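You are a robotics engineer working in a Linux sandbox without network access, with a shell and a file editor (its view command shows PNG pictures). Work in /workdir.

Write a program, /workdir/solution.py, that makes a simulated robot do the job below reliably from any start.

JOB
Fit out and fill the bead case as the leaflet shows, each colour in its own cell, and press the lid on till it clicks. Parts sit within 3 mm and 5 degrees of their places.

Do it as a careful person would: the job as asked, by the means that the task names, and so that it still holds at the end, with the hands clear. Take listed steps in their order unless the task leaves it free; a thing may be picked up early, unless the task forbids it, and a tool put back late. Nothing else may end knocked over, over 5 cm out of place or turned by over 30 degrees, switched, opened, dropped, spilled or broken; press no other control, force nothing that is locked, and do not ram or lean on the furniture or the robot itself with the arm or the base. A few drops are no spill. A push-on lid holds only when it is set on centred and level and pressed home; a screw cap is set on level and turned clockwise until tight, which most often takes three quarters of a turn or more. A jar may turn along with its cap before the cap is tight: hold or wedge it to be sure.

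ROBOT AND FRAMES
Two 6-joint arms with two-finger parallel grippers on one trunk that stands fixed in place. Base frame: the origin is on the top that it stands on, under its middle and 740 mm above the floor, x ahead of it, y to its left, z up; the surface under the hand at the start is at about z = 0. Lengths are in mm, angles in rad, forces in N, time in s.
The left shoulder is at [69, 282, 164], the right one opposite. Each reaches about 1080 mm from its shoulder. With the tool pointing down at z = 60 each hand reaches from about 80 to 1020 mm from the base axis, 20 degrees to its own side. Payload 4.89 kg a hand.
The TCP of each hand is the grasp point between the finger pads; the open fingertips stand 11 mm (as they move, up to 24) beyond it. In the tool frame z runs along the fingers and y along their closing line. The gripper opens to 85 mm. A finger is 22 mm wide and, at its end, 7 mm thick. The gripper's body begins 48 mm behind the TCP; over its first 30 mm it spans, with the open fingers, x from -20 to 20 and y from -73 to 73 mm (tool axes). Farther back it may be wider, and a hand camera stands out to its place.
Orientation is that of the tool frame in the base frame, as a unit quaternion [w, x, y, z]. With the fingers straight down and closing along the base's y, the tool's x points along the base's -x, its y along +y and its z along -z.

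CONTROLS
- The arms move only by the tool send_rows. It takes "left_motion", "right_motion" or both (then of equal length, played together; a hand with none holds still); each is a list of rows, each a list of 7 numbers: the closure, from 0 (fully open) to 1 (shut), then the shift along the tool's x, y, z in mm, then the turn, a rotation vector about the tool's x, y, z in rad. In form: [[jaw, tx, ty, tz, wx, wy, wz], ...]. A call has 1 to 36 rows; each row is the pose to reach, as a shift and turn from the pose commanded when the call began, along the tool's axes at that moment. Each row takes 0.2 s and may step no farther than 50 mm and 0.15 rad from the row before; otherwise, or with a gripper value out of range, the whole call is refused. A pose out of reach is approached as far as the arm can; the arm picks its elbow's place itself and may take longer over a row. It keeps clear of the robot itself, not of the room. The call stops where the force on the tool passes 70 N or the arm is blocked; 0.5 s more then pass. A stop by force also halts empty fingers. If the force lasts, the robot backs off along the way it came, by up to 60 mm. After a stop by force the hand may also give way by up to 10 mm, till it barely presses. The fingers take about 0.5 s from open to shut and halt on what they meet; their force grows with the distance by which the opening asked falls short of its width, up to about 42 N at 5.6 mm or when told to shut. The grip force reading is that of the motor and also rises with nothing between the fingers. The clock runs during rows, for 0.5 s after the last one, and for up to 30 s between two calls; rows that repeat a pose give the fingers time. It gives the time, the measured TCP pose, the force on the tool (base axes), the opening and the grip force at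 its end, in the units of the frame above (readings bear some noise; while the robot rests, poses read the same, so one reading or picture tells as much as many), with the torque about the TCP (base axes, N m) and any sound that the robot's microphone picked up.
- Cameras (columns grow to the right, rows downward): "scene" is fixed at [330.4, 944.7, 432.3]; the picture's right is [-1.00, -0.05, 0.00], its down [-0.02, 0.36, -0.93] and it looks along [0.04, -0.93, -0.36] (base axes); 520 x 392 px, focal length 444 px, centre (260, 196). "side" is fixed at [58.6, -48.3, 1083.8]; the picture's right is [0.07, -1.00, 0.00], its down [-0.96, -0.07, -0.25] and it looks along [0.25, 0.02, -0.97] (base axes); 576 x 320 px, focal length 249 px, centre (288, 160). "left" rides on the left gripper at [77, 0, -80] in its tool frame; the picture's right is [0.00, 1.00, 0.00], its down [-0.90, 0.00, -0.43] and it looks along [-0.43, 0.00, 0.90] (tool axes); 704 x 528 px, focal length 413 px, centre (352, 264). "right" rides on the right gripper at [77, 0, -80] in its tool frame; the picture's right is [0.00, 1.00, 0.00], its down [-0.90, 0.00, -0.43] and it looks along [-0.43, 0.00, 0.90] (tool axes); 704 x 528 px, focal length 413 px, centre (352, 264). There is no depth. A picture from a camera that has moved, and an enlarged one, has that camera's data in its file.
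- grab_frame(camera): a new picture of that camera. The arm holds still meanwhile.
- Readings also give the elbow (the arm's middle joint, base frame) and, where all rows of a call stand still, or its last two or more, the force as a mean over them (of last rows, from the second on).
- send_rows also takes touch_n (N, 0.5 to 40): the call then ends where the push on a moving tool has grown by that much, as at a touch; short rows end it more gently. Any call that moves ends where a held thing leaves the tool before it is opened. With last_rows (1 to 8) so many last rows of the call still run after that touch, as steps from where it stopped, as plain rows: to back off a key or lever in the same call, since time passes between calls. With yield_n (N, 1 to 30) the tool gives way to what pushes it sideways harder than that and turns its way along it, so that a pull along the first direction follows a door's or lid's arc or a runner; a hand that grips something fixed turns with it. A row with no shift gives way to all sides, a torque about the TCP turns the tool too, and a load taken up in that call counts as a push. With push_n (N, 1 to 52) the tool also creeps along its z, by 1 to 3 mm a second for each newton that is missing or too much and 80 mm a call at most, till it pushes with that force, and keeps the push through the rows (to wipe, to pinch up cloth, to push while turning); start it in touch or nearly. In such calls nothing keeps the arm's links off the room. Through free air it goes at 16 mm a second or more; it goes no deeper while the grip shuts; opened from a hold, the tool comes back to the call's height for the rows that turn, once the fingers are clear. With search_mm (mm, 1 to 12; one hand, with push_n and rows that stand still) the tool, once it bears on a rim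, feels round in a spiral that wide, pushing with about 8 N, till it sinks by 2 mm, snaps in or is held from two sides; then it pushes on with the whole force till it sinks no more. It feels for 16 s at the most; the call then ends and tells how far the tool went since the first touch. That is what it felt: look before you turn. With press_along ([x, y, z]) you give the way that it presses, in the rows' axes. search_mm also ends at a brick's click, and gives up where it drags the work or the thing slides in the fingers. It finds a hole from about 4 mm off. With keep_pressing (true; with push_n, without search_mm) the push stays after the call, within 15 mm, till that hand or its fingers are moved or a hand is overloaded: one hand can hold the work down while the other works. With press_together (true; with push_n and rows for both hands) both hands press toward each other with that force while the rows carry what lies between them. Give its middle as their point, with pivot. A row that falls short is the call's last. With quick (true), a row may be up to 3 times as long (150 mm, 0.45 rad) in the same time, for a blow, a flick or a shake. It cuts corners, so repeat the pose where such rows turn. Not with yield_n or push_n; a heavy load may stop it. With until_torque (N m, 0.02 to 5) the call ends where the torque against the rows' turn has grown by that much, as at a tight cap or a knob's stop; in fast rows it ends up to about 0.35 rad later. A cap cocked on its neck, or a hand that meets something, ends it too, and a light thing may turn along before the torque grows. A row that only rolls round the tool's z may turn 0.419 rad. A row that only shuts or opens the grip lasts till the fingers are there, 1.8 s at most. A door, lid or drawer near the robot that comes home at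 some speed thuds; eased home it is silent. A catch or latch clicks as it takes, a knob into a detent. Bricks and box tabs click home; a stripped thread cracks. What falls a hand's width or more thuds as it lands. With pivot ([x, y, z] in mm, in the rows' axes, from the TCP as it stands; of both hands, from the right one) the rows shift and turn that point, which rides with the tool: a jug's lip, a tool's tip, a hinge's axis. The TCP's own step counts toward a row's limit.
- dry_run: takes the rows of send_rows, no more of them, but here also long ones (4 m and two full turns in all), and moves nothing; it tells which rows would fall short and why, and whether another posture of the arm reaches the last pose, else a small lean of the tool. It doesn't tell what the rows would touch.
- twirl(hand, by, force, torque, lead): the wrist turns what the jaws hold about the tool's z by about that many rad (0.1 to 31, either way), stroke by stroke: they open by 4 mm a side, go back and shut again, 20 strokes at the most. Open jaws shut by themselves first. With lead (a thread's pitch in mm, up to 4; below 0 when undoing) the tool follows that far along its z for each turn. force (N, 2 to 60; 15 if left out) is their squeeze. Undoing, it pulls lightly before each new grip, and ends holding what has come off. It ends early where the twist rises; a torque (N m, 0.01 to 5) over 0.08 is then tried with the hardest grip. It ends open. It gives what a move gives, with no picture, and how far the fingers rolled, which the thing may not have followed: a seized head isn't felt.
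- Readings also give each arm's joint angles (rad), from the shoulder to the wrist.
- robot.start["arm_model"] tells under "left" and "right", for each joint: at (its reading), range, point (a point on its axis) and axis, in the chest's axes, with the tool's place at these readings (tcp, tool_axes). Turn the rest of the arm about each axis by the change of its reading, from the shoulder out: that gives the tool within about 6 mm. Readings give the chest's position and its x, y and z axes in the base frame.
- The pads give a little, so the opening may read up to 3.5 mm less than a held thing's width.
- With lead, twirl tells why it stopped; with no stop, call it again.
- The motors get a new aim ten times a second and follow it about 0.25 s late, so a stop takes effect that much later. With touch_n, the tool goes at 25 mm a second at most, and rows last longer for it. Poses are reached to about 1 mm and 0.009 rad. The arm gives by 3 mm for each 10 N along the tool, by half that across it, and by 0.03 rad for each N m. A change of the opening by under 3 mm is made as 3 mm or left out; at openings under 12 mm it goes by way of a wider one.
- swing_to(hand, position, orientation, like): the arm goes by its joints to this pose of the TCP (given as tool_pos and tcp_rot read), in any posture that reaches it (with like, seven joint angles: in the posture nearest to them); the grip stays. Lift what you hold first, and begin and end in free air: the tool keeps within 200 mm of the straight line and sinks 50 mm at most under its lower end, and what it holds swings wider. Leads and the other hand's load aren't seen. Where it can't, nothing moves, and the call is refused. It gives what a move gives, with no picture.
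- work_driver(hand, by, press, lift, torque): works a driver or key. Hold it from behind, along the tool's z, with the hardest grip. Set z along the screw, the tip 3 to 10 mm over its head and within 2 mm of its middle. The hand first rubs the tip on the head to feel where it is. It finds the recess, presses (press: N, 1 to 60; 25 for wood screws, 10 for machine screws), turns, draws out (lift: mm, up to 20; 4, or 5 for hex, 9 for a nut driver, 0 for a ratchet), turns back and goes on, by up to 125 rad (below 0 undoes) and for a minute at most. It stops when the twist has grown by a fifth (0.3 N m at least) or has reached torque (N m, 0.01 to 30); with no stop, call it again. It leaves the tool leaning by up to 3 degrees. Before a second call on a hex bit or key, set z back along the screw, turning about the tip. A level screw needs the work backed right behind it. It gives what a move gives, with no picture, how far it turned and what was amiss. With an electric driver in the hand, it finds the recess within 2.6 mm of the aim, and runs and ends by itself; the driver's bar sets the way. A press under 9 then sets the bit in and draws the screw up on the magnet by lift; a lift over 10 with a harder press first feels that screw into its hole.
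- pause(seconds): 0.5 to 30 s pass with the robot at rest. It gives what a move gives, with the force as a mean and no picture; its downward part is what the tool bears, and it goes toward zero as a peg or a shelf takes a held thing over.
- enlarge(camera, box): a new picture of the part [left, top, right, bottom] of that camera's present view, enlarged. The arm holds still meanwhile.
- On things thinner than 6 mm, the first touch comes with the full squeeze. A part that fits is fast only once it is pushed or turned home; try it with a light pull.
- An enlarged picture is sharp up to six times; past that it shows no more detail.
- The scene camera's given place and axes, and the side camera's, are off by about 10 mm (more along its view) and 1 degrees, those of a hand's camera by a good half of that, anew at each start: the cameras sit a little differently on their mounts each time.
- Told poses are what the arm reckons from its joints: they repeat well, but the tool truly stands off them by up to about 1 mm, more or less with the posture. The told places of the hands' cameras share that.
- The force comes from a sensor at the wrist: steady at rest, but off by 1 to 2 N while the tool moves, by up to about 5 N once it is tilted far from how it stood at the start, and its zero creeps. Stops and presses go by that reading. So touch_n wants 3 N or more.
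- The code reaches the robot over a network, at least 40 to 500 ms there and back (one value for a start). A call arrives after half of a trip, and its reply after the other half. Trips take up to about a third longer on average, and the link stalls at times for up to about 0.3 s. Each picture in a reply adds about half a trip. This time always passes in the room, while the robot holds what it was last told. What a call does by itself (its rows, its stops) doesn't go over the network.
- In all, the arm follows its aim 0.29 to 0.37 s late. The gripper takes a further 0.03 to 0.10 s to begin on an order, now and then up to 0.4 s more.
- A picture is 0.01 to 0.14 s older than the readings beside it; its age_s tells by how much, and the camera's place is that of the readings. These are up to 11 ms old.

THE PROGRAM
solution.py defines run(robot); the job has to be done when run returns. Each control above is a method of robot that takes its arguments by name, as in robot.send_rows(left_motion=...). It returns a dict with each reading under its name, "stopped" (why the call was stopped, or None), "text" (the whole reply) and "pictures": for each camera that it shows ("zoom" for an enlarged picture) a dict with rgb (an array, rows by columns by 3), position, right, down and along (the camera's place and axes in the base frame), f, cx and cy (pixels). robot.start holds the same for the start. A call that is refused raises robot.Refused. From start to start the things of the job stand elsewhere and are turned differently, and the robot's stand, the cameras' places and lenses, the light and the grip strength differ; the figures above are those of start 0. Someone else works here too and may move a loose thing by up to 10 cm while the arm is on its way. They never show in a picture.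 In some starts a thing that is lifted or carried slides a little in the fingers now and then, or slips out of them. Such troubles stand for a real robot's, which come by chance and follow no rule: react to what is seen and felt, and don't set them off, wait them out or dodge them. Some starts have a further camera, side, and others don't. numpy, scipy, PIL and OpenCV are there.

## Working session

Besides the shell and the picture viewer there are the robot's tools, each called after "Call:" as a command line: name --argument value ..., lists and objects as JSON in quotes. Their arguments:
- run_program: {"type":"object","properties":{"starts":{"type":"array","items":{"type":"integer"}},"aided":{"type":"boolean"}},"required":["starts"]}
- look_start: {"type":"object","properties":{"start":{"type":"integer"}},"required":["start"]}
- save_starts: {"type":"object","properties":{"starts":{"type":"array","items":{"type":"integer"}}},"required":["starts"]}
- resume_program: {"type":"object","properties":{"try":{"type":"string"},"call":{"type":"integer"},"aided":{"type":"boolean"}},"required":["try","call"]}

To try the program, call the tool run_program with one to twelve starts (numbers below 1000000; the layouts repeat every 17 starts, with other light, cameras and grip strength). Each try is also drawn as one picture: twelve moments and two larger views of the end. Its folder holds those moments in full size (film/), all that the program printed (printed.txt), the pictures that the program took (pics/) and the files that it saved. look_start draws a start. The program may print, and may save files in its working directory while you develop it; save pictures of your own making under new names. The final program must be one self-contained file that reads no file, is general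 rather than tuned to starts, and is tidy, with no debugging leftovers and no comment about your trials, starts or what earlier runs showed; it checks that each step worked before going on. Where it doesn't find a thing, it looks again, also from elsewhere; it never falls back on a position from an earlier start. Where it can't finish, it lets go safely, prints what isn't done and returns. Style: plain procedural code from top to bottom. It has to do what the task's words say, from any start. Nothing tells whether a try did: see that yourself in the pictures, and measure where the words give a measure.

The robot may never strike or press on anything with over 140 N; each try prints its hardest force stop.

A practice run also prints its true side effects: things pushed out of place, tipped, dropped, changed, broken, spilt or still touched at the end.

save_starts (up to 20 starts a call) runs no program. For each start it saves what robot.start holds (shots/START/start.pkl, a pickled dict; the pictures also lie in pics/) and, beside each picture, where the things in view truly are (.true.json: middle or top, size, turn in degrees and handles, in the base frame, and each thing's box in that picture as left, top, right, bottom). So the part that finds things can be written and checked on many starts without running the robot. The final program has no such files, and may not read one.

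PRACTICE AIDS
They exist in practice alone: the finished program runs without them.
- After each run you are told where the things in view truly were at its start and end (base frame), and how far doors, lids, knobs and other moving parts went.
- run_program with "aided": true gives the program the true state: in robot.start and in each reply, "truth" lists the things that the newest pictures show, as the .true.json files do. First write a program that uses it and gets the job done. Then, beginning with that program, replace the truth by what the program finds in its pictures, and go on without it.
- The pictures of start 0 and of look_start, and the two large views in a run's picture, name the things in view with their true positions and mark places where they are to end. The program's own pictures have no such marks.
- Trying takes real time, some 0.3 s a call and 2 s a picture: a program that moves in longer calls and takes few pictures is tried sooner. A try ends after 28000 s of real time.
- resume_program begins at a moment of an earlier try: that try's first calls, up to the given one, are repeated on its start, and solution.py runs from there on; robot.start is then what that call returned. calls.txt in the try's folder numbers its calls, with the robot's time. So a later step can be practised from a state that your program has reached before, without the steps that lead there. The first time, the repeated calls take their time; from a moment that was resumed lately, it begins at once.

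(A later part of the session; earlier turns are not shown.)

View /workdir/tmp/a.png

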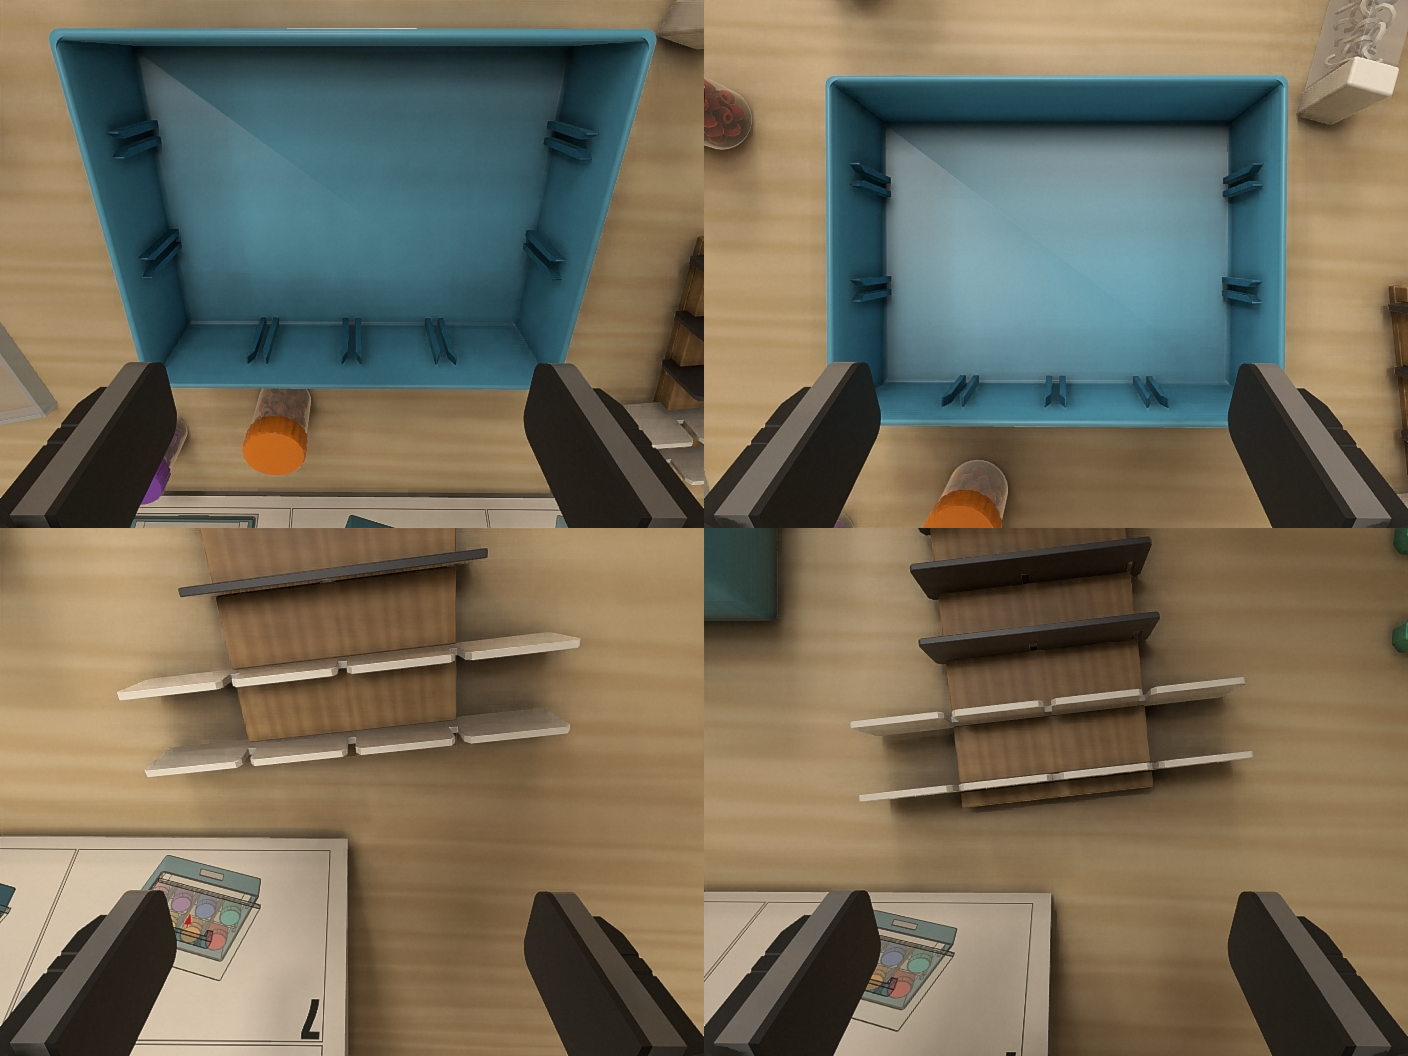

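View /workdir/tmp/b.png

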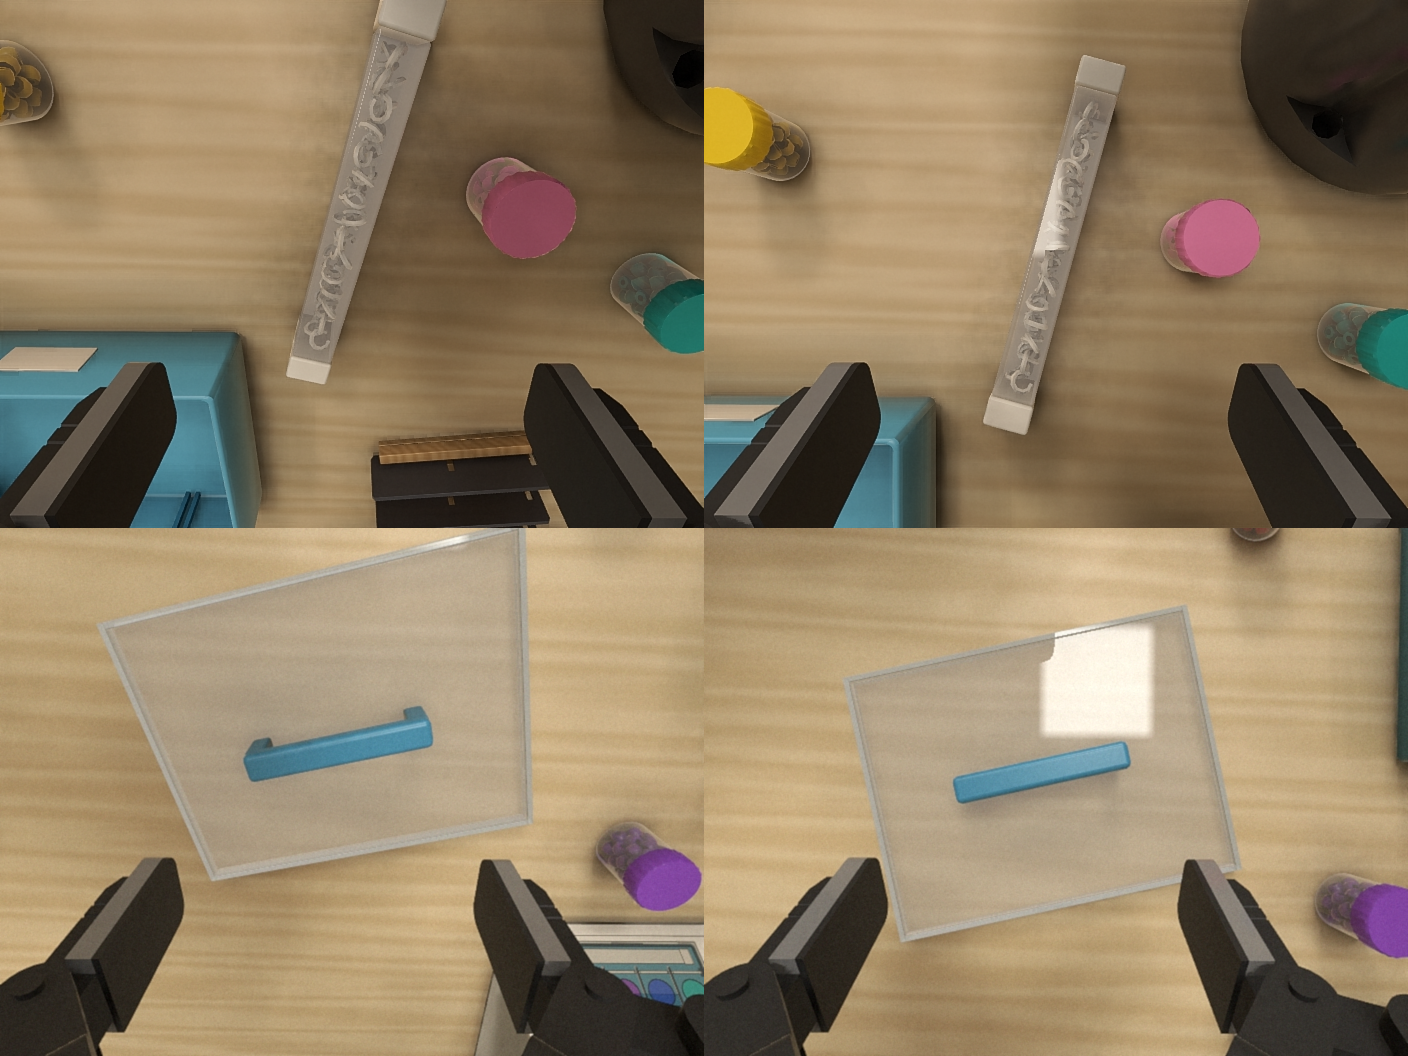

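```bash
cd /workdir; mkdir -p dev; cat > dev/base.py <<'EOF'
import numpy as np, pickle, cv2
from scipy.spatial.transform import Rotation as Rot
S={}
D = np.array([[-1,0,0],[0,1,0],[0,0,-1.]])
def qrot(q): return Rot.from_quat([q[1],q[2],q[3],q[0]]).as_matrix()
def Rz(a): return Rot.from_euler('z',a,degrees=True).as_matrix()
def Ry(a): return Rot.from_euler('y',a,degrees=True).as_matrix()
def Rx(a): return Rot.from_euler('x',a,degrees=True).as_matrix()
def init(robot):
    S['robot']=robot; S['r']=robot.start; S['jaw']={'left':0,'right':0}; S['log']=[]
    T={}
    tr=robot.start.get('truth',[])
    for t in tr['things'] if isinstance(tr,dict) else tr:
        T.setdefault(t['name'],[]).append(t)
    return T
def pose(h): return np.array(S['r'][h+'_tool_pos']), qrot(S['r'][h+'_tcp_rot'])
def go(h,p=None,R=None,jaw=None,step=40,hold=0,**kw):
    p0,R0=pose(h)
    if p is None: p=p0
    if R is None: R=R0
    if jaw is not None: S['jaw'][h]=jaw
    d = R0.T@(np.array(p)-p0); w = Rot.from_matrix(R0.T@R).as_rotvec()
    n = int(max(np.linalg.norm(d)/step, np.linalg.norm(w)/0.13))+1
    rows=[[S['jaw'][h]]+list(d*(i+1)/n)+list(w*(i+1)/n) for i in range(n)]
    rows+= [rows[-1]]*hold
    r=S['robot'].send_rows(**{h+'_motion':rows},**kw); S['r']=r
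    print(h,'t',r['time_s'],r['stopped'], np.round(p,1), r[h+'_tool_pos'], r[h+'_tcp_rot'],'F',r[h+'_contact_force'],'M',r[h+'_moment'],'op',r[h+'_opening'],r[h+'_grasp_force'], [l for l in r['text'].split('\n') if not l.startswith(('left','right','chest','time_s'))])
    return r
def snap(cam,tag='',box=None):
    r=S['robot'].grab_frame(camera=cam) if box is None else S['robot'].enlarge(camera=cam,box=box)
    pic=r['pictures'][cam if box is None else 'zoom']
    S['log'].append(dict(cam=cam,tag=tag,pic=pic,read={k:v for k,v in S['r'].items() if k not in('pictures','text','truth')},keys=list(r.keys())))
    return pic
def dump():
    pickle.dump(S['log'],open('log.pkl','wb'))
EOF
cat dev/base.py > solution.py; cat >> solution.py <<'EOF'
def run(robot):
    T=init(robot)
    c=np.array(T['bead case'][0]['centre']); c[2]=30
    def look(h,yaw,tilt,roll,dist,tgt,tag):
        R=Rz(yaw)@Ry(tilt)@Rx(roll)@D
        along=R@np.array([-0.43,0,0.903])
        cam=tgt-along*dist+R@np.array([-0.903,0,-0.43])*dist*0.12
        p=cam-R@np.array([77,0,-80])
        go(h,p,R,hold=2); snap(h,tag)
    for h,park in (('left',[400,400,330]),('right',[400,-400,330])):
        p,R=pose(h); go(h,[400,p[1],340],D)
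    for h,park in (('left',[400,400,330]),('right',[400,-400,330])):
        for yaw,tilt,roll,dist in [(0,0,0,300),(0,25,0,260),(0,0,0,220),(0,0,20,280),(0,0,-20,280),(0,-15,0,300),(45,0,0,260),(90,0,0,260),(90,25,0,230),(130,10,0,300),(60,10,0,350),(0,25,0,380),(-45,0,0,260),(-90,0,0,260),(-90,25,0,230),(-130,10,0,300),(-60,10,0,350)]:
            look(h,yaw,tilt,roll,dist,c,'cal')
        go(h,[330,park[1]*0.4,250],D)
        for j in [0,0.2,0.4,0.6,0.8,1.0]:
            go(h,jaw=j,hold=3); snap(h,'jaw')
        go(h,park,D,jaw=0)
    dump()
    print(S['log'][0]['keys'])
EOF
```

```text
(no output)
```

Call:
run_program --starts '[0,3]' --aided true

```text
start 0: the program ran to its end; ended at 120 s after 98 calls; force stops 0; side effects: none; picture: runs/004_start0/film.png
truly, at the start (base frame, mm): bead case middle [312.0, 92.0, 26.0], turned -90.0 degrees; long divider middle [466.0, 330.0, 19.0], turned -84.0 degrees; long divider middle [433.0, 327.0, 19.0], turned -84.0 degrees; short divider middle [334.0, 315.0, 19.0], turned -84.0 degrees; short divider middle [367.0, 319.0, 19.0], turned -84.0 degrees; short divider middle [400.0, 323.0, 19.0], turned -84.0 degrees; bead pot middle [243.0, -83.0, 21.0], turned -36.0 degrees; bead pot middle [438.0, 51.0, 21.0], turned -8.0 degrees; bead pot middle [113.0, 104.0, 21.0], turned -166.0 degrees; bead pot middle [125.0, -151.0, 21.0], turned 176.0 degrees; bead pot middle [208.0, 402.0, 21.0], turned 128.0 degrees; bead pot middle [163.0, -10.0, 21.0], turned -161.0 degrees; bead pot middle [464.0, -30.0, 21.0], turned 177.0 degrees; bead pot middle [160.0, 319.0, 21.0], turned -61.0 degrees; clip box middle [164.0, 248.0, 20.0], turned -15.0 degrees; case lid middle [393.0, -203.0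, 19.0], turned -77.0 degrees
truly, at the end (base frame, mm): bead case middle [312.0, 92.0, 26.0], turned -90.0 degrees; long divider middle [466.0, 330.0, 19.0], turned -84.0 degrees; long divider middle [433.0, 327.0, 19.0], turned -84.0 degrees; short divider middle [334.0, 315.0, 19.0], turned -84.0 degrees; short divider middle [367.0, 319.0, 19.0], turned -84.0 degrees; short divider middle [400.0, 323.0, 19.0], turned -84.0 degrees; bead pot middle [243.0, -83.0, 21.0], turned -36.0 degrees; bead pot middle [438.0, 51.0, 21.0], turned -8.0 degrees; bead pot middle [113.0, 104.0, 21.0], turned -166.0 degrees; bead pot middle [125.0, -151.0, 21.0], turned 176.0 degrees; bead pot middle [208.0, 402.0, 21.0], turned 128.0 degrees; bead pot middle [163.0, -10.0, 21.0], turned -161.0 degrees; bead pot middle [464.0, -30.0, 21.0], turned 177.0 degrees; bead pot middle [160.0, 319.0, 21.0], turned -61.0 degrees; clip box middle [164.0, 248.0, 20.0], turned -15.0 degrees; case lid middle [393.0, -203.0, 19.0], turned -77.0 degrees
  153.7 155.2] [311.3, 153.3, 155.1] [-0.154, -0.69, 0.69, -0.156] F [-1.4, 0.5, -1.0] M [-0.14, -0.2, 0.11] op 85.1 0.0 []
right t 85.6 None [301.3 104.7 236.6] [302.3, 105.3, 236.3] [0.038, 0.904, -0.42, 0.077] F [-1.0, -0.2, -1.3] M [0.02, -0.16, 0.02] op 85.1 0.1 []
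right t 88.9 None [316.5  99.9 286.4] [315.9, 99.4, 286.8] [-0.073, -0.496, 0.864, -0.041] F [-0.4, 0.2, -1.0] M [-0.05, -0.06, -0.01] op 85.1 0.0 []
right t 91.9 None [390.5  92.  305.4] [390.7, 92.4, 305.2] [-0.217, 0.0, 0.976, 0.0] F [1.3, 1.0, 0.0] M [-0.13, 0.14, 0.02] op 85.1 0.0 []
right t 94.6 None [307.3  96.7 198.2] [307.6, 96.1, 198.3] [0.002, 0.382, 0.924, 0.0] F [0.1, 0.6, 0.5] M [-0.07, 0.01, 0.0] op 85.1 0.0 []
right t 97.2 None [312.   98.6 198.2] [312.5, 98.5, 198.0] [0.0, 0.707, 0.707, -0.001] F [-0.5, -0.4, 0.4] M [0.03, -0.08, -0.01] op 85.1 0.1 []
right t 99.3 None [312.   30.3 155.2] [311.6, 30.2, 155.0] [-0.154, 0.689, 0.691, 0.153] F [0.6, 0.7, 1.3] M [-0.16, 0.09, 0.04] op 85.1 0.1 []
right t 101.3 None [301.3  79.3 236.6] [304.2, 74.1, 229.7] [-0.046, 0.887, 0.451, 0.085] F [-0.2, -0.2, 0.0] M [0.02, -0.03, 0.01] op 85.1 0.0 []
right t 104.4 None [316.5  84.1 286.4] [316.1, 83.6, 286.3] [-0.078, 0.497, 0.863, 0.044] F [0.4, 0.6, 0.4] M [-0.09, 0.04, 0.0] op 85.1 0.0 []
right t 107.0 None [ 330. -160.  250.] [329.1, -159.7, 250.7] [0.002, 0.001, 1.0, 0.001] F [-0.6, 0.6, -0.1] M [-0.11, -0.09, 0.01] op 85.1 0.0 []
right t 108.6 None [ 329.1 -159.7  250.7] [329.2, -159.4, 250.7] [0.002, 0.002, 1.0, 0.0] F [-0.7, 0.9, -0.1] M [-0.14, -0.09, 0.01] op 85.1 0.0 []
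right t 110.4 None [ 329.2 -159.4  250.7] [329.2, -159.4, 250.7] [0.002, 0.002, 1.0, 0.0] F [-0.9, 0.9, 0.2] M [-0.13, -0.13, 0.02] op 68.0 0.1 []
right t 112.3 None [ 329.2 -159.4  250.7] [329.2, -159.4, 250.7] [0.002, 0.002, 1.0, 0.0] F [-0.7, 0.7, -0.1] M [-0.12, -0.09, 0.0] op 51.2 0.0 []
right t 114.1 None [ 329.2 -159.4  250.7] [329.2, -159.4, 250.7] [0.002, 0.002, 1.0, 0.0] F [-0.6, 0.6, -0.1] M [-0.1, -0.09, 0.01] op 34.0 0.1 []
right t 116.0 None [ 329.2 -159.4  250.7] [329.2, -159.4, 250.7] [0.002, 0.002, 1.0, 0.0] F [-0.6, 0.9, 0.1] M [-0.15, -0.08, 0.01] op 17.2 0.0 []
right t 117.8 None [ 329.2 -159.4  250.7] [329.2, -159.4, 250.7] [0.002, 0.002, 1.0, 0.0] F [-0.8, 0.8, -0.1] M [-0.13, -0.11, 0.01] op 0.0 32.3 []
right t 120.1 None [ 400 -400  330] [400.7, -399.7, 329.9] [0.0, 0.001, 1.0, 0.001] F [0.0, 0.5, 0.3] M [-0.08, 0.01, 0.0] op 85.1 0.0 []
['stopped', 'text', 'taken', 'truth', 'pictures']

start 3: the program ran to its end; ended at 143 s after 98 calls; force stops 0; side effects: none; picture: runs/004_start3/film.png
truly, at the start (base frame, mm): bead case middle [347.0, -24.0, 26.0], turned 83.0 degrees; long divider middle [439.0, 236.0, 19.0], turned -114.0 degrees; long divider middle [409.0, 250.0, 19.0], turned -114.0 degrees; short divider middle [319.0, 290.0, 19.0], turned -114.0 degrees; short divider middle [349.0, 277.0, 19.0], turned -114.0 degrees; short divider middle [379.0, 263.0, 19.0], turned -114.0 degrees; bead pot middle [470.0, -123.0, 21.0], turned 92.0 degrees; bead pot middle [131.0, 47.0, 21.0], turned 26.0 degrees; bead pot middle [147.0, 303.0, 21.0], turned 97.0 degrees; bead pot middle [473.0, -11.0, 21.0], turned 91.0 degrees; bead pot middle [136.0, 135.0, 21.0], turned -152.0 degrees; bead pot middle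 [216.0, -308.0, 21.0], turned 152.0 degrees; bead pot middle [204.0, 28.0, 21.0], turned 81.0 degrees; bead pot middle [208.0, 279.0, 21.0], turned 2.0 degrees; clip box middle [150.0, -95.0, 20.0], turned 75.0 degrees; case lid middle [388.0, -324.0, 19.0], turned -90.0 degrees
truly, at the end (base frame, mm): bead case middle [347.0, -24.0, 26.0], turned 83.0 degrees; long divider middle [439.0, 236.0, 19.0], turned -114.0 degrees; long divider middle [409.0, 250.0, 19.0], turned -114.0 degrees; short divider middle [319.0, 290.0, 19.0], turned -114.0 degrees; short divider middle [349.0, 277.0, 19.0], turned -114.0 degrees; short divider middle [379.0, 263.0, 19.0], turned -114.0 degrees; bead pot middle [470.0, -123.0, 21.0], turned 92.0 degrees; bead pot middle [131.0, 47.0, 21.0], turned 26.0 degrees; bead pot middle [147.0, 303.0, 21.0], turned 97.0 degrees; bead pot middle [473.0, -11.0, 21.0], turned 91.0 degrees; bead pot middle [136.0, 135.0, 21.0], turned -152.0 degrees; bead pot middle [216.0, -308.0, 21.0], turned 152.0 degrees; bead pot middle [204.0, 28.0, 21.0], turned 81.0 degrees; bead pot middle [208.0, 279.0, 21.0], turned 2.0 degrees; clip box middle [150.0, -95.0, 20.0], turned 75.0 degrees; case lid middle [388.0, -324.0, 19.0], turned -90.0 degrees
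0.69, 0.691, -0.155] F [0.3, 0.6, 0.3] M [-0.04, 0.1, -0.01] op 85.2 0.1 []
right t 100.2 None [336.3 -11.3 236.6] [336.7, -12.1, 236.6] [0.037, 0.903, -0.421, 0.075] F [0.1, 0.9, -0.6] M [-0.13, 0.04, -0.02] op 85.2 0.0 []
right t 104.0 None [351.5 -16.1 286.4] [352.5, -15.9, 286.4] [-0.075, -0.498, 0.863, -0.045] F [-0.4, 0.5, -0.6] M [-0.08, -0.04, 0.0] op 85.2 0.0 []
right t 107.5 None [425.5 -24.  305.4] [424.7, -23.8, 305.6] [-0.218, -0.001, 0.976, 0.0] F [-1.2, 0.3, 0.9] M [-0.02, -0.19, 0.05] op 85.2 0.1 []
right t 110.7 None [342.3 -19.3 198.2] [343.2, -19.3, 198.8] [0.0, 0.385, 0.923, 0.001] F [0.0, 0.8, 0.3] M [-0.12, 0.01, 0.03] op 85.2 0.1 []
right t 113.8 None [347.  -17.4 198.2] [346.7, -17.9, 197.3] [-0.001, 0.708, 0.706, -0.001] F [-0.7, 0.3, 0.4] M [-0.05, -0.09, -0.01] op 85.2 0.1 []
right t 116.3 None [347.  -85.7 155.2] [347.8, -85.0, 155.2] [-0.15, 0.69, 0.692, 0.153] F [-1.0, 0.5, 0.6] M [-0.13, -0.19, -0.07] op 85.2 0.1 []
right t 119.3 None [336.3 -36.7 236.6] [336.0, -37.5, 236.6] [-0.039, 0.902, 0.422, 0.081] F [-0.5, -0.2, -0.5] M [0.02, -0.11, -0.03] op 85.2 0.2 []
right t 123.0 None [351.5 -31.9 286.4] [351.4, -31.6, 286.8] [-0.077, 0.5, 0.862, 0.043] F [-0.8, 0.5, -0.1] M [-0.06, -0.13, -0.02] op 85.2 0.0 []
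right t 126.2 None [ 330. -160.  250.] [331.0, -160.1, 250.3] [0.0, -0.001, 1.0, -0.001] F [-0.3, 0.8, 0.2] M [-0.11, -0.02, 0.01] op 85.2 0.1 []
right t 127.9 None [ 331.  -160.1  250.3] [331.1, -160.1, 250.5] [-0.001, -0.002, 1.0, -0.003] F [-0.2, 1.2, 0.1] M [-0.16, 0.0, 0.01] op 85.2 0.0 []
right t 130.3 None [ 331.1 -160.1  250.5] [331.0, -160.1, 250.5] [-0.001, -0.002, 1.0, -0.003] F [-0.2, 1.1, 0.2] M [-0.14, -0.02, 0.01] op 68.0 0.1 []
right t 133.0 None [ 331.  -160.1  250.5] [331.0, -160.1, 250.5] [-0.001, -0.002, 1.0, -0.003] F [-0.1, 1.3, 0.1] M [-0.17, 0.0, 0.01] op 51.2 0.1 []
right t 135.3 None [ 331.  -160.1  250.5] [331.0, -160.1, 250.4] [-0.001, -0.002, 1.0, -0.003] F [0.0, 1.3, 0.2] M [-0.18, 0.0, 0.01] op 34.1 0.0 []
right t 137.7 None [ 331.  -160.1  250.4] [331.0, -160.1, 250.4] [-0.001, -0.002, 1.0, -0.003] F [0.0, 1.2, 0.2] M [-0.16, 0.01, 0.01] op 17.2 0.0 []
right t 140.0 None [ 331.  -160.1  250.4] [331.0, -160.1, 250.4] [-0.001, -0.002, 1.0, -0.003] F [0.0, 1.2, 0.1] M [-0.16, 0.01, 0.01] op 0.0 24.2 []
right t 142.8 None [ 400 -400  330] [398.5, -400.4, 329.7] [0.001, 0.002, 1.0, 0.004] F [-0.4, 0.6, 0.2] M [-0.08, -0.05, -0.01] op 85.2 0.1 []
['stopped', 'text', 'taken', 'truth', 'pictures']
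```

```bash
cd /workdir; ls runs/004_start0; cat > dev/ba.py <<'EOF'
import pickle, sys, numpy as np, cv2
from scipy.spatial.transform import Rotation as Rot
from scipy.optimize import least_squares
L=pickle.load(open(sys.argv[1],'rb'))
def qrot(q): return Rot.from_quat([q[1],q[2],q[3],q[0]]).as_matrix()
for h in ('left','right'):
    V=[l for l in L if l['cam']==h]
    for l in V[::3]:
        p=l['pic']; R=qrot(l['read'][h+'_tcp_rot']); t=np.array(l['read'][h+'_tool_pos'])
        C=np.array([p['right'],p['down'],p['along']]).T
        print(h,np.round(R.T@(p['position']-t),2), np.round((R.T@C)[:,2],4), np.round((R.T@C)[:,0],4), p['age_s'])
EOF
python3 dev/ba.py runs/004_start0/log.pkl; python3 -c "
import pickle
from PIL import Image
L=pickle.load(open('runs/004_start0/log.pkl','rb'))
im=Image.new('RGB',(352*5,264*5))
for i,l in enumerate(L[:23]): im.paste(Image.fromarray(l['pic']['rgb']).resize((352,264)),((i%5)*352,(i//5)*264))
im.save('tmp/a.png')
"
```

```text
calls.txt
film
film.png
log.pkl
pics
printed.txt
solution.py
left [ 77.1   1.3 -80.8] [-4.295e-01  4.000e-04  9.030e-01] [ 2.e-04  1.e+00 -3.e-04] 0.032
left [ 77.26   1.59 -80.32] [-4.291e-01  8.000e-04  9.032e-01] [-1.e-04  1.e+00 -9.e-04] 0.028
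left [ 76.11   1.51 -80.97] [-4.295e-01 -4.000e-04  9.030e-01] [1.e-04 1.e+00 4.e-04] 0.025
left [ 76.13  -0.73 -80.95] [-4.312e-01  1.000e-04  9.023e-01] [5.0000e-04 1.0001e+00 0.0000e+00] 0.045
left [ 77.57   0.88 -80.56] [-4.298e-01  3.000e-04  9.029e-01] [0.001 1.    0.   ] 0.043
left [ 78.02  -1.09 -80.48] [-4.305e-01  4.000e-04  9.026e-01] [8.000e-04 9.999e-01 0.000e+00] 0.039
left [ 77.14   1.09 -80.45] [-4.303e-01  8.000e-04  9.028e-01] [2.1e-03 1.0e+00 1.0e-04] 0.048
left [ 77.24   1.09 -80.45] [-4.303e-01  8.000e-04  9.028e-01] [2.1e-03 1.0e+00 1.0e-04] 0.03
right [ 76.3    1.26 -79.5 ] [-4.298e-01 -5.000e-04  9.029e-01] [9.e-04 1.e+00 1.e-03] 0.03
right [ 76.04   1.08 -78.99] [-4.284e-01 -7.000e-04  9.035e-01] [0.0011 1.     0.0012] 0.027
right [ 75.71   0.25 -79.42] [-4.301e-01  7.000e-04  9.028e-01] [ 9.e-04  1.e+00 -2.e-04] 0.03
right [ 76.48  -1.19 -79.6 ] [-4.304e-01  7.000e-04  9.026e-01] [ 7.e-04  1.e+00 -5.e-04] 0.024
right [ 77.28   1.43 -79.28] [-4.295e-01  7.000e-04  9.031e-01] [1.6e-03 1.0e+00 1.0e-04] 0.021
right [ 78.41  -0.41 -78.89] [-0.4307  0.0012  0.9024] [ 2.6000e-03  1.0001e+00 -1.0000e-04] 0.018
right [ 76.19   0.79 -79.41] [-4.291e-01 -2.000e-04  9.032e-01] [0.0018 1.     0.0011] 0.023
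right [ 76.19   0.79 -79.41] [-4.291e-01 -2.000e-04  9.032e-01] [0.0018 1.     0.001 ] 0.032
```

View /workdir/tmp/a.png

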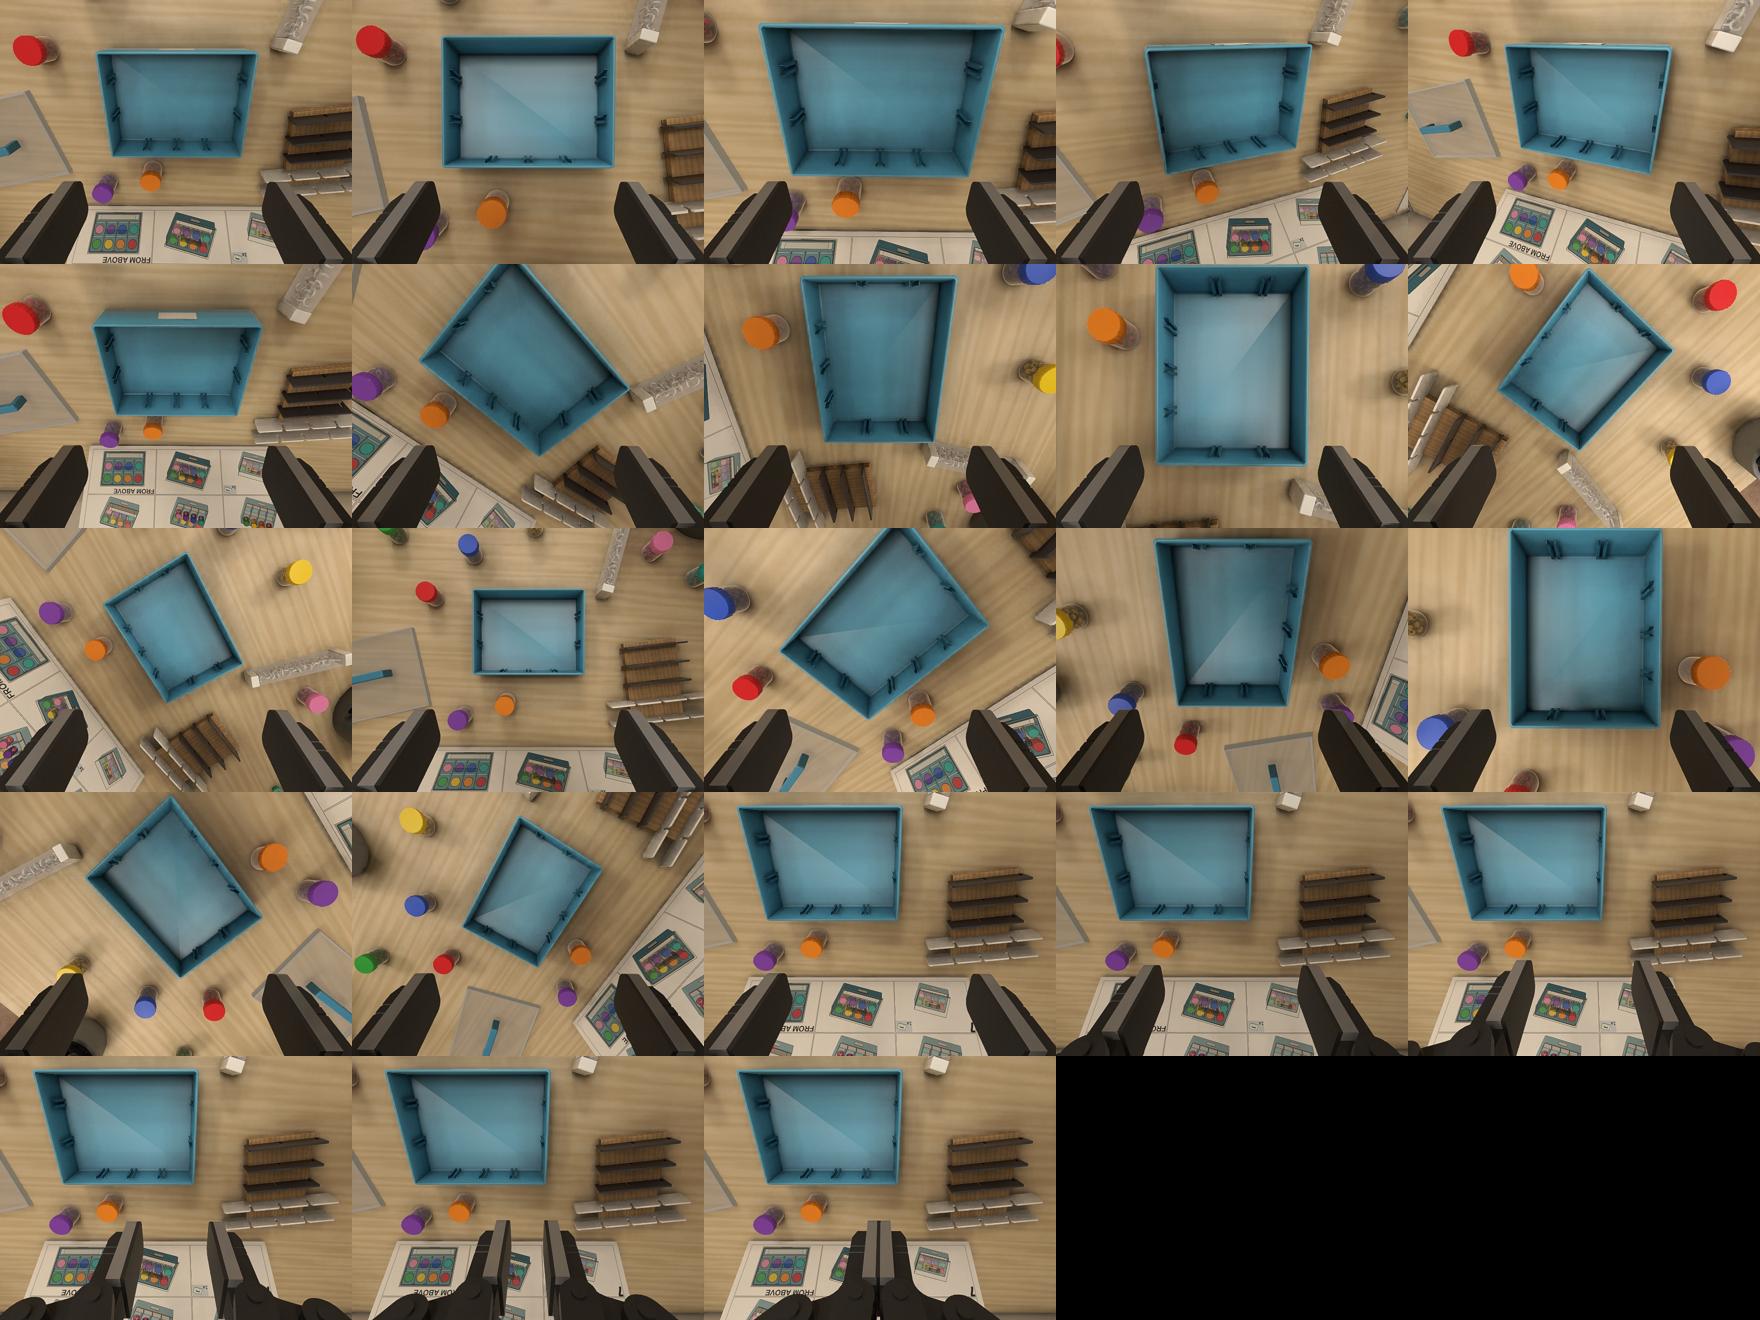

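```bash
cd /workdir; cat > dev/ba.py <<'EOF'
import pickle, sys, numpy as np, cv2
from scipy.spatial.transform import Rotation as Rot
from scipy.optimize import least_squares
from scipy.ndimage import map_coordinates
np.set_printoptions(suppress=True,precision=3,linewidth=160)
L=pickle.load(open(sys.argv[1],'rb')); c0=np.array([float(a) for a in sys.argv[2:5]]); c0[2]=np.radians(c0[2])
def qrot(q): return Rot.from_quat([q[1],q[2],q[3],q[0]]).as_matrix()
def camera(l,m,mode):
    p=l['pic']; h=l['cam']
    C=np.array([p['right'],p['down'],p['along']]).T
    u,_,vt=np.linalg.svd(C); C=u@vt
    pos=np.array(p['position'])
    if mode=='tcp':
        s,c=0.43,np.sqrt(1-0.43**2)
        M=np.array([[0,1,0],[-c,0,-s],[-s,0,c]]).T
        R=C@M.T
        pos=np.array(l['read'][h+'_tool_pos'])+R@np.array([77,0,-80])
    return pos+C@m[:3], C@Rot.from_rotvec(m[3:6]).as_matrix()
def proj(P,cam,k):
    q=(P-cam[0])@cam[1]; xy=q[:,:2]/q[:,2:]
    xy=xy*(1+k[3]*(xy**2).sum(1,keepdims=True))
    return xy*(413+k[0])+np.array([352-0.5+k[1],264-0.5+k[2]])
def world(P,c):
    cs,sn=np.cos(c[2]),np.sin(c[2])
    return P@np.array([[cs,sn,0],[-sn,cs,0],[0,0,1]])+np.array([c[0],c[1],0])
def pts(spec,dims):
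    side,t,top=spec.T
    a,b,H,z0=dims
    x=np.where(side==0,a,np.where(side==1,-a,t*a)); y=np.where(side==2,b,np.where(side==3,-b,t*b))
    return np.c_[x,y,np.where(top>0,H,z0)]
for h in ('left','right'):
  for mode in ('cam','tcp'):
    V=[l for l in L if l['cam']==h and l['tag']=='cal']
    x=np.r_[np.zeros(6),c0,93,71,52,0,np.zeros(4)]
    F=[]
    for l in V:
        im=l['pic']['rgb'].astype(np.float32)
        F.append(cv2.GaussianBlur((im[...,2]-im[...,0])/(im[...,2]+im[...,0]+20),(0,0),0.7))
    for rng in (25,8,3,3):
        obs=[]
        for l,f in zip(V,F):
            cam=camera(l,x[:6],mode)
            cl=world((cam[0]-np.array([x[6],x[7],0]))[None],[0,0,-x[8]])[0]
            sp=[]
            for side,out in enumerate([cl[0]-93,-cl[0]-93,cl[1]-71,-cl[1]-71]):
                if abs(out)<12 or out>0: continue
                for t in np.linspace(-0.88,0.88,30): sp.append((side,t,out<0))
            sp=np.array(sp,float)
            uv=proj(world(pts(sp,x[9:13]),x[6:9]),cam,x[13:])
            sp2=sp+[0,0.01,0]; d=proj(world(pts(sp2,x[9:13]),x[6:9]),cam,x[13:])-uv
            d/=np.linalg.norm(d,axis=1,keepdims=True); n=np.c_[d[:,1],-d[:,0]]
            cen=proj(world(np.array([[0,0,40.]]),x[6:9]),cam,x[13:])
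            n*=np.sign(((uv-cen)*n).sum(1))[:,None]
            s=np.arange(-rng-2,rng+2.01,0.25)
            g=uv[:,None]+s[None,:,None]*n[:,None]
            pr=map_coordinates(f,[g[...,1],g[...,0]],order=1,cval=np.nan)
            gr=pr[:,:-8]-pr[:,8:]; gr=np.nan_to_num(gr)
            i=gr.argmax(1); ok=(gr.max(1)>0.15)&(i>2)&(i<gr.shape[1]-3)
            w=np.clip(gr-0.5*gr.max(1,keepdims=True),0,None)*(abs(np.arange(gr.shape[1])[None]-i[:,None])<8)
            off=(w*s[4:-4]).sum(1)/(w.sum(1)+1e-9)
            obs.append((sp[ok],(uv+off[:,None]*n)[ok],n[ok]))
        def res(y,free):
            z=x.copy(); z[free]=y
            return np.concatenate([((proj(world(pts(sp,z[9:13]),z[6:9]),camera(l,z[:6],mode),z[13:])-e)*n).sum(1) for l,(sp,e,n) in zip(V,obs)])
        free=list(range(12))
        r=least_squares(res,x[free],args=(free,),loss='soft_l1',f_scale=0.5,x_scale='jac'); x[free]=r.x
    print(h,mode,'mount',x[:3],np.degrees(x[3:6]),'case',x[6:8],np.degrees(x[8]).round(2),x[9:12],'med',np.median(abs(r.fun)).round(3),'rms',np.sqrt(np.mean(r.fun**2)).round(3))
    free=list(range(12))+[13,14,15,16]
    r=least_squares(res,x[free],args=(free,),loss='soft_l1',f_scale=0.5,x_scale='jac'); z=x.copy(); z[free]=r.x
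    print('     +intr',z[:3],np.degrees(z[3:6]),'case',z[6:8],z[9:12],z[13:],'med',np.median(abs(r.fun)).round(3))
    out=[]
    for l,(sp,e,n) in zip(V,obs):
        def r1(c): return ((proj(world(pts(sp,x[9:13]),c),camera(l,x[:6],mode),x[13:])-e)*n).sum(1)
        q=least_squares(r1,x[6:9],loss='soft_l1',f_scale=0.5)
        out.append(np.r_[q.x[:2]-x[6:8],np.degrees(q.x[2]-x[8]),np.median(abs(q.fun))])
    print(np.array(out).T.round(2))
EOF
python3 dev/ba.py runs/004_start0/log.pkl 312 92 -90;python3 dev/ba.py runs/004_start3/log.pkl 347 -24 83
```

```text
left cam mount [ 0.837 -0.846 16.818] [-0.478 -0.187 -0.603] case [312.636  93.667] -89.55 [93.002 71.1   51.629] med 0.178 rms 0.287
     +intr [ 0.813 -0.798 17.139] [-0.57  -0.121 -0.648] case [312.638  93.669] [93.388 71.369 51.874] [-2.218  0.441  0.477 -0.007] med 0.172
[[-0.02 -0.13 -0.06 -0.19  0.   -0.23 -0.13 -0.07  0.18 -0.06 -0.08  0.43  0.18 -0.03 -0.04  0.15 -0.04]
 [ 0.07 -0.37  0.09  0.04 -0.11  0.11  0.15 -0.14  0.07  0.    0.06 -0.14 -0.17 -0.09  0.07  0.1   0.12]
 [-0.    0.02  0.02  0.06  0.08  0.01 -0.02 -0.04  0.    0.02  0.   -0.   -0.    0.    0.03 -0.01 -0.01]
 [ 0.07  0.16  0.08  0.07  0.07  0.19  0.07  0.07  0.08  0.11  0.06  0.16  0.13  0.14  0.08  0.05  0.08]]
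left tcp mount [ 0.997 -0.894 17.539] [-0.482 -0.247 -0.292] case [312.833  92.336] -89.87 [92.853 70.985 50.698] med 0.139 rms 0.222
     +intr [ 0.986 -0.843 17.643] [-0.553 -0.224 -0.303] case [312.833  92.338] [93.33  71.333 50.979] [-2.496  0.155  0.285 -0.005] med 0.134
[[ 0.01 -0.11  0.07 -0.03  0.01  0.01  0.14  0.03 -0.08 -0.15  0.17  0.2  -0.09 -0.06 -0.02  0.16  0.14]
 [ 0.13 -0.16  0.01  0.03  0.08  0.03 -0.01 -0.05  0.02  0.03  0.02 -0.18  0.02 -0.04  0.01 -0.03  0.21]
 [-0.02  0.02  0.    0.02  0.03 -0.   -0.02 -0.03 -0.    0.02 -0.   -0.01 -0.    0.01  0.04 -0.02 -0.02]
 [ 0.07  0.24  0.07  0.07  0.05  0.1   0.16  0.1   0.09  0.07  0.06  0.13  0.09  0.09  0.07  0.07  0.08]]
right cam mount [ 5.572  3.431 -2.294] [-0.202  0.428 -0.763] case [314.399  94.42 ] -89.66 [92.839 71.041 50.029] med 0.2 rms 0.332
     +intr [ 5.526  3.318 -1.915] [-0.59   0.562 -0.777] case [314.387  94.43 ] [92.904 71.075 49.997] [-0.981  0.912  2.805 -0.007] med 0.191
[[-0.13  0.34  0.04  0.27 -0.22  0.05 -0.01 -0.05 -0.23  0.06 -0.06  0.35 -0.13  0.05 -0.08  0.03  0.1 ]
 [-0.04 -0.31 -0.02  0.27 -0.05  0.08  0.02  0.17 -0.14  0.01  0.21 -0.08  0.04 -0.08  0.06  0.31  0.02]
 [ 0.02 -0.01 -0.    0.02 -0.03  0.    0.01  0.   -0.02  0.02  0.01 -0.04 -0.02  0.   -0.   -0.02  0.01]
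 [ 0.12  0.1   0.12  0.11  0.12  0.12  0.11  0.13  0.13  0.1   0.08  0.17  0.13  0.13  0.31  0.1   0.13]]
right tcp mount [ 5.436  3.049 -2.473] [-0.303  0.463 -0.729] case [313.619  93.278] -89.68 [92.885 71.098 50.695] med 0.189 rms 0.312
     +intr [ 5.438  2.983 -1.802] [-0.618  0.485 -0.697] case [313.614  93.277] [92.854 71.049 50.678] [-0.64   0.177  2.286 -0.01 ] med 0.181
[[ 0.05  0.06  0.04  0.43 -0.6   0.06  0.05 -0.05 -0.16  0.18 -0.06  0.35 -0.13  0.1  -0.09  0.05  0.03]
 [-0.06 -0.23  0.06  0.18  0.3   0.05  0.08  0.26 -0.09  0.14 -0.07 -0.1  -0.15  0.06  0.06 -0.06  0.14]
 [ 0.03 -0.02 -0.01  0.   -0.03  0.01  0.01  0.01 -0.02  0.02  0.   -0.05 -0.01  0.01 -0.02 -0.02  0.02]
 [ 0.09  0.11  0.1   0.07  0.11  0.11  0.1   0.09  0.24  0.17  0.08  0.16  0.1   0.12  0.32  0.1   0.1 ]]
left cam mount [0.716 3.727 1.018] [ 0.332 -0.29   0.703] case [346.815 -22.938] 82.76 [92.981 71.081 51.16 ] med 0.175 rms 0.268
     +intr [0.729 3.878 1.005] [ 0.254 -0.288  0.685] case [346.793 -22.942] [94.105 71.918 51.761] [-5.459  0.031  0.093 -0.007] med 0.162
[[-0.22  0.05 -0.2   0.23  0.05  0.36  0.   -0.07 -0.07  0.07  0.11  0.31 -0.09 -0.05 -0.13  0.1   0.15]
 [-0.12 -0.04 -0.16  0.21  0.11  0.04  0.26  0.04  0.01 -0.2  -0.05 -0.23  0.18 -0.09  0.07  0.09 -0.05]
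 [ 0.   -0.01 -0.01  0.02 -0.04  0.05  0.01  0.02  0.02  0.03 -0.01  0.01 -0.01 -0.01 -0.   -0.01 -0.04]
 [ 0.1   0.12  0.08  0.1   0.11  0.12  0.16  0.11  0.13  0.08  0.09  0.18  0.08  0.09  0.09  0.1   0.07]]
left tcp mount [0.377 3.477 1.09 ] [ 0.268 -0.189  0.344] case [346.246 -23.985] 83.14 [92.928 71.035 50.537] med 0.177 rms 0.282
     +intr [0.415 3.516 1.283] [ 0.145 -0.28   0.379] case [346.234 -23.989] [93.334 71.329 50.749] [-2.219 -0.612  0.737 -0.005] med 0.172
[[-0.3  -0.03  0.04 -0.07  0.2  -0.04  0.14  0.14 -0.25  0.    0.06  0.33 -0.34  0.09 -0.28  0.07  0.21]
 [-0.14  0.03  0.02 -0.05  0.05  0.09 -0.    0.19 -0.2   0.   -0.05 -0.08  0.11  0.12 -0.08 -0.11  0.07]
 [ 0.01 -0.02 -0.01  0.03 -0.03  0.04 -0.    0.01  0.01  0.03 -0.01  0.    0.   -0.01 -0.01 -0.01 -0.05]
 [ 0.08  0.15  0.08  0.06  0.14  0.1   0.1   0.07  0.13  0.09  0.09  0.14  0.09  0.09  0.07  0.07  0.07]]
right cam mount [ 4.336 -7.36   8.067] [ 0.121  0.018 -0.276] case [347.271 -22.767] 83.38 [92.952 71.05  50.457] med 0.157 rms 0.267
     +intr [ 4.4   -7.33   8.232] [-0.05  -0.086 -0.229] case [347.255 -22.766] [93.364 71.357 50.613] [-2.287 -0.726  1.218 -0.004] med 0.151
[[-0.11  0.02 -0.02  0.3  -0.26  0.08  0.04  0.11 -0.11 -0.09  0.12  0.49  0.06 -0.06 -0.07 -0.16  0.11]
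 [ 0.15 -0.08  0.05  0.04 -0.    0.03  0.07 -0.03 -0.2   0.   -0.16 -0.1   0.09  0.12 -0.05  0.05  0.15]
 [ 0.03 -0.03 -0.    0.02 -0.06  0.05 -0.01  0.04  0.    0.05  0.01 -0.01 -0.06 -0.01  0.01 -0.01 -0.02]
 [ 0.1   0.1   0.16  0.06  0.13  0.19  0.09  0.1   0.14  0.07  0.1   0.14  0.09  0.12  0.06  0.09  0.07]]
right tcp mount [ 4.185 -7.8    7.779] [ 0.018  0.026 -0.12 ] case [345.882 -23.166] 83.24 [93.085 71.151 50.972] med 0.193 rms 0.292
     +intr [ 4.253 -7.613  7.696] [ 0.151  0.017 -0.093] case [345.867 -23.153] [94.386 72.114 51.747] [-6.073 -0.047 -1.433 -0.008] med 0.191
[[-0.19 -0.24 -0.19  0.05 -0.1   0.13  0.11  0.13 -0.14 -0.08  0.18  0.27  0.02 -0.19  0.28  0.04 -0.02]
 [ 0.13 -0.08 -0.09  0.22 -0.09 -0.21  0.05  0.1   0.23 -0.22 -0.01  0.04  0.05  0.03 -0.01 -0.03  0.11]
 [ 0.02 -0.04 -0.02 -0.02 -0.05  0.06 -0.    0.04 -0.01  0.05 -0.   -0.02 -0.05 -0.01 -0.   -0.02 -0.03]
 [ 0.07  0.06  0.06  0.06  0.1   0.14  0.14  0.1   0.09  0.1   0.09  0.17  0.08  0.1   0.09  0.1   0.08]]
```

```bash
cd /workdir; sed -i "s/^    print(h,'t'/    if S.get('v'): print(h,'t'/" dev/base.py; cat dev/base.py > solution.py; cat >> solution.py <<'EOF'
def run(robot):
    T=init(robot)
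    def look(h,yaw,tilt,dist,tgt,tag,z=2.0):
        R=Rz(yaw)@Ry(tilt)@D
        along=R@np.array([-0.43,0,0.903])
        cam=np.array(tgt)-along*dist+R@np.array([-0.903,0,-0.43])*dist*0.2
        p=cam-R@np.array([77,0,-80])
        go(h,p,R,hold=2)
        w,hh=352/z,264/z; v=264-0.2*413
        snap(h,tag,box=[352-w,v-hh,352+w,v+hh])
    for h in ('left','right'):
        p,R=pose(h); go(h,[400,p[1],340],D)
    h='left'
    look(h,0,-15,200,[381,92,15],'back',2.0)
    look(h,0,25,190,[370,92,20],'backtop',4.0)
    look(h,90,-15,200,[312,183,15],'side',2.2)
    look(h,-90,-15,200,[312,1,15],'side2',2.2)
    look(h,0,25,200,[312,170,20],'sidetop',3.0)
    go(h,[300,200,220],D)
    look(h,0,-25,230,[334,315,19],'short',3.0)
    look(h,0,25,230,[400,323,19],'racktop',1.7)
    go(h,[400,300,250],D)
    look(h,170,-5,330,[466,330,19],'long',2.5)
    look(h,90,-25,260,[400,290,19],'rackside',2.0)
    look(h,0,0,300,[400,323,19],'x',2.0)
    look(h,0,-25,230,[438,51,21],'pot',4.0)
    go(h,[300,200,250],D)
    look(h,75,-25,260,[164,248,20],'clip',2.0)
    go(h,[400,400,330],D)
    h='right'
    look(h,0,25,260,[393,-203,10],'lid',1.5)
    look(h,13,-30,260,[393,-203,10],'lidside',1.5)
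    look(h,13,-30,260,[340,-290,5],'lidcorner',5)
    go(h,[400,-200,330],D)
    # look at the left gripper
    go('left',[400,100,230],Rz(90)@D)
    R=Rz(90)@Ry(-64.5)@D
    go(h,[400,-80,150],R)
    go('left',[400,100,230],Rz(-90)@D@Rz(0)) if 0 else None
    for j in (0,0.6,0.95):
        go('left',jaw=j,hold=3); snap('right','grip',box=[176,60,528,324]); snap('right','gripw')
    go('left',[400,100,230],D)
    snap('right','grip',box=[176,60,528,324]); snap('right','gripw')
    dump()
EOF
```

```text
(no output)
```

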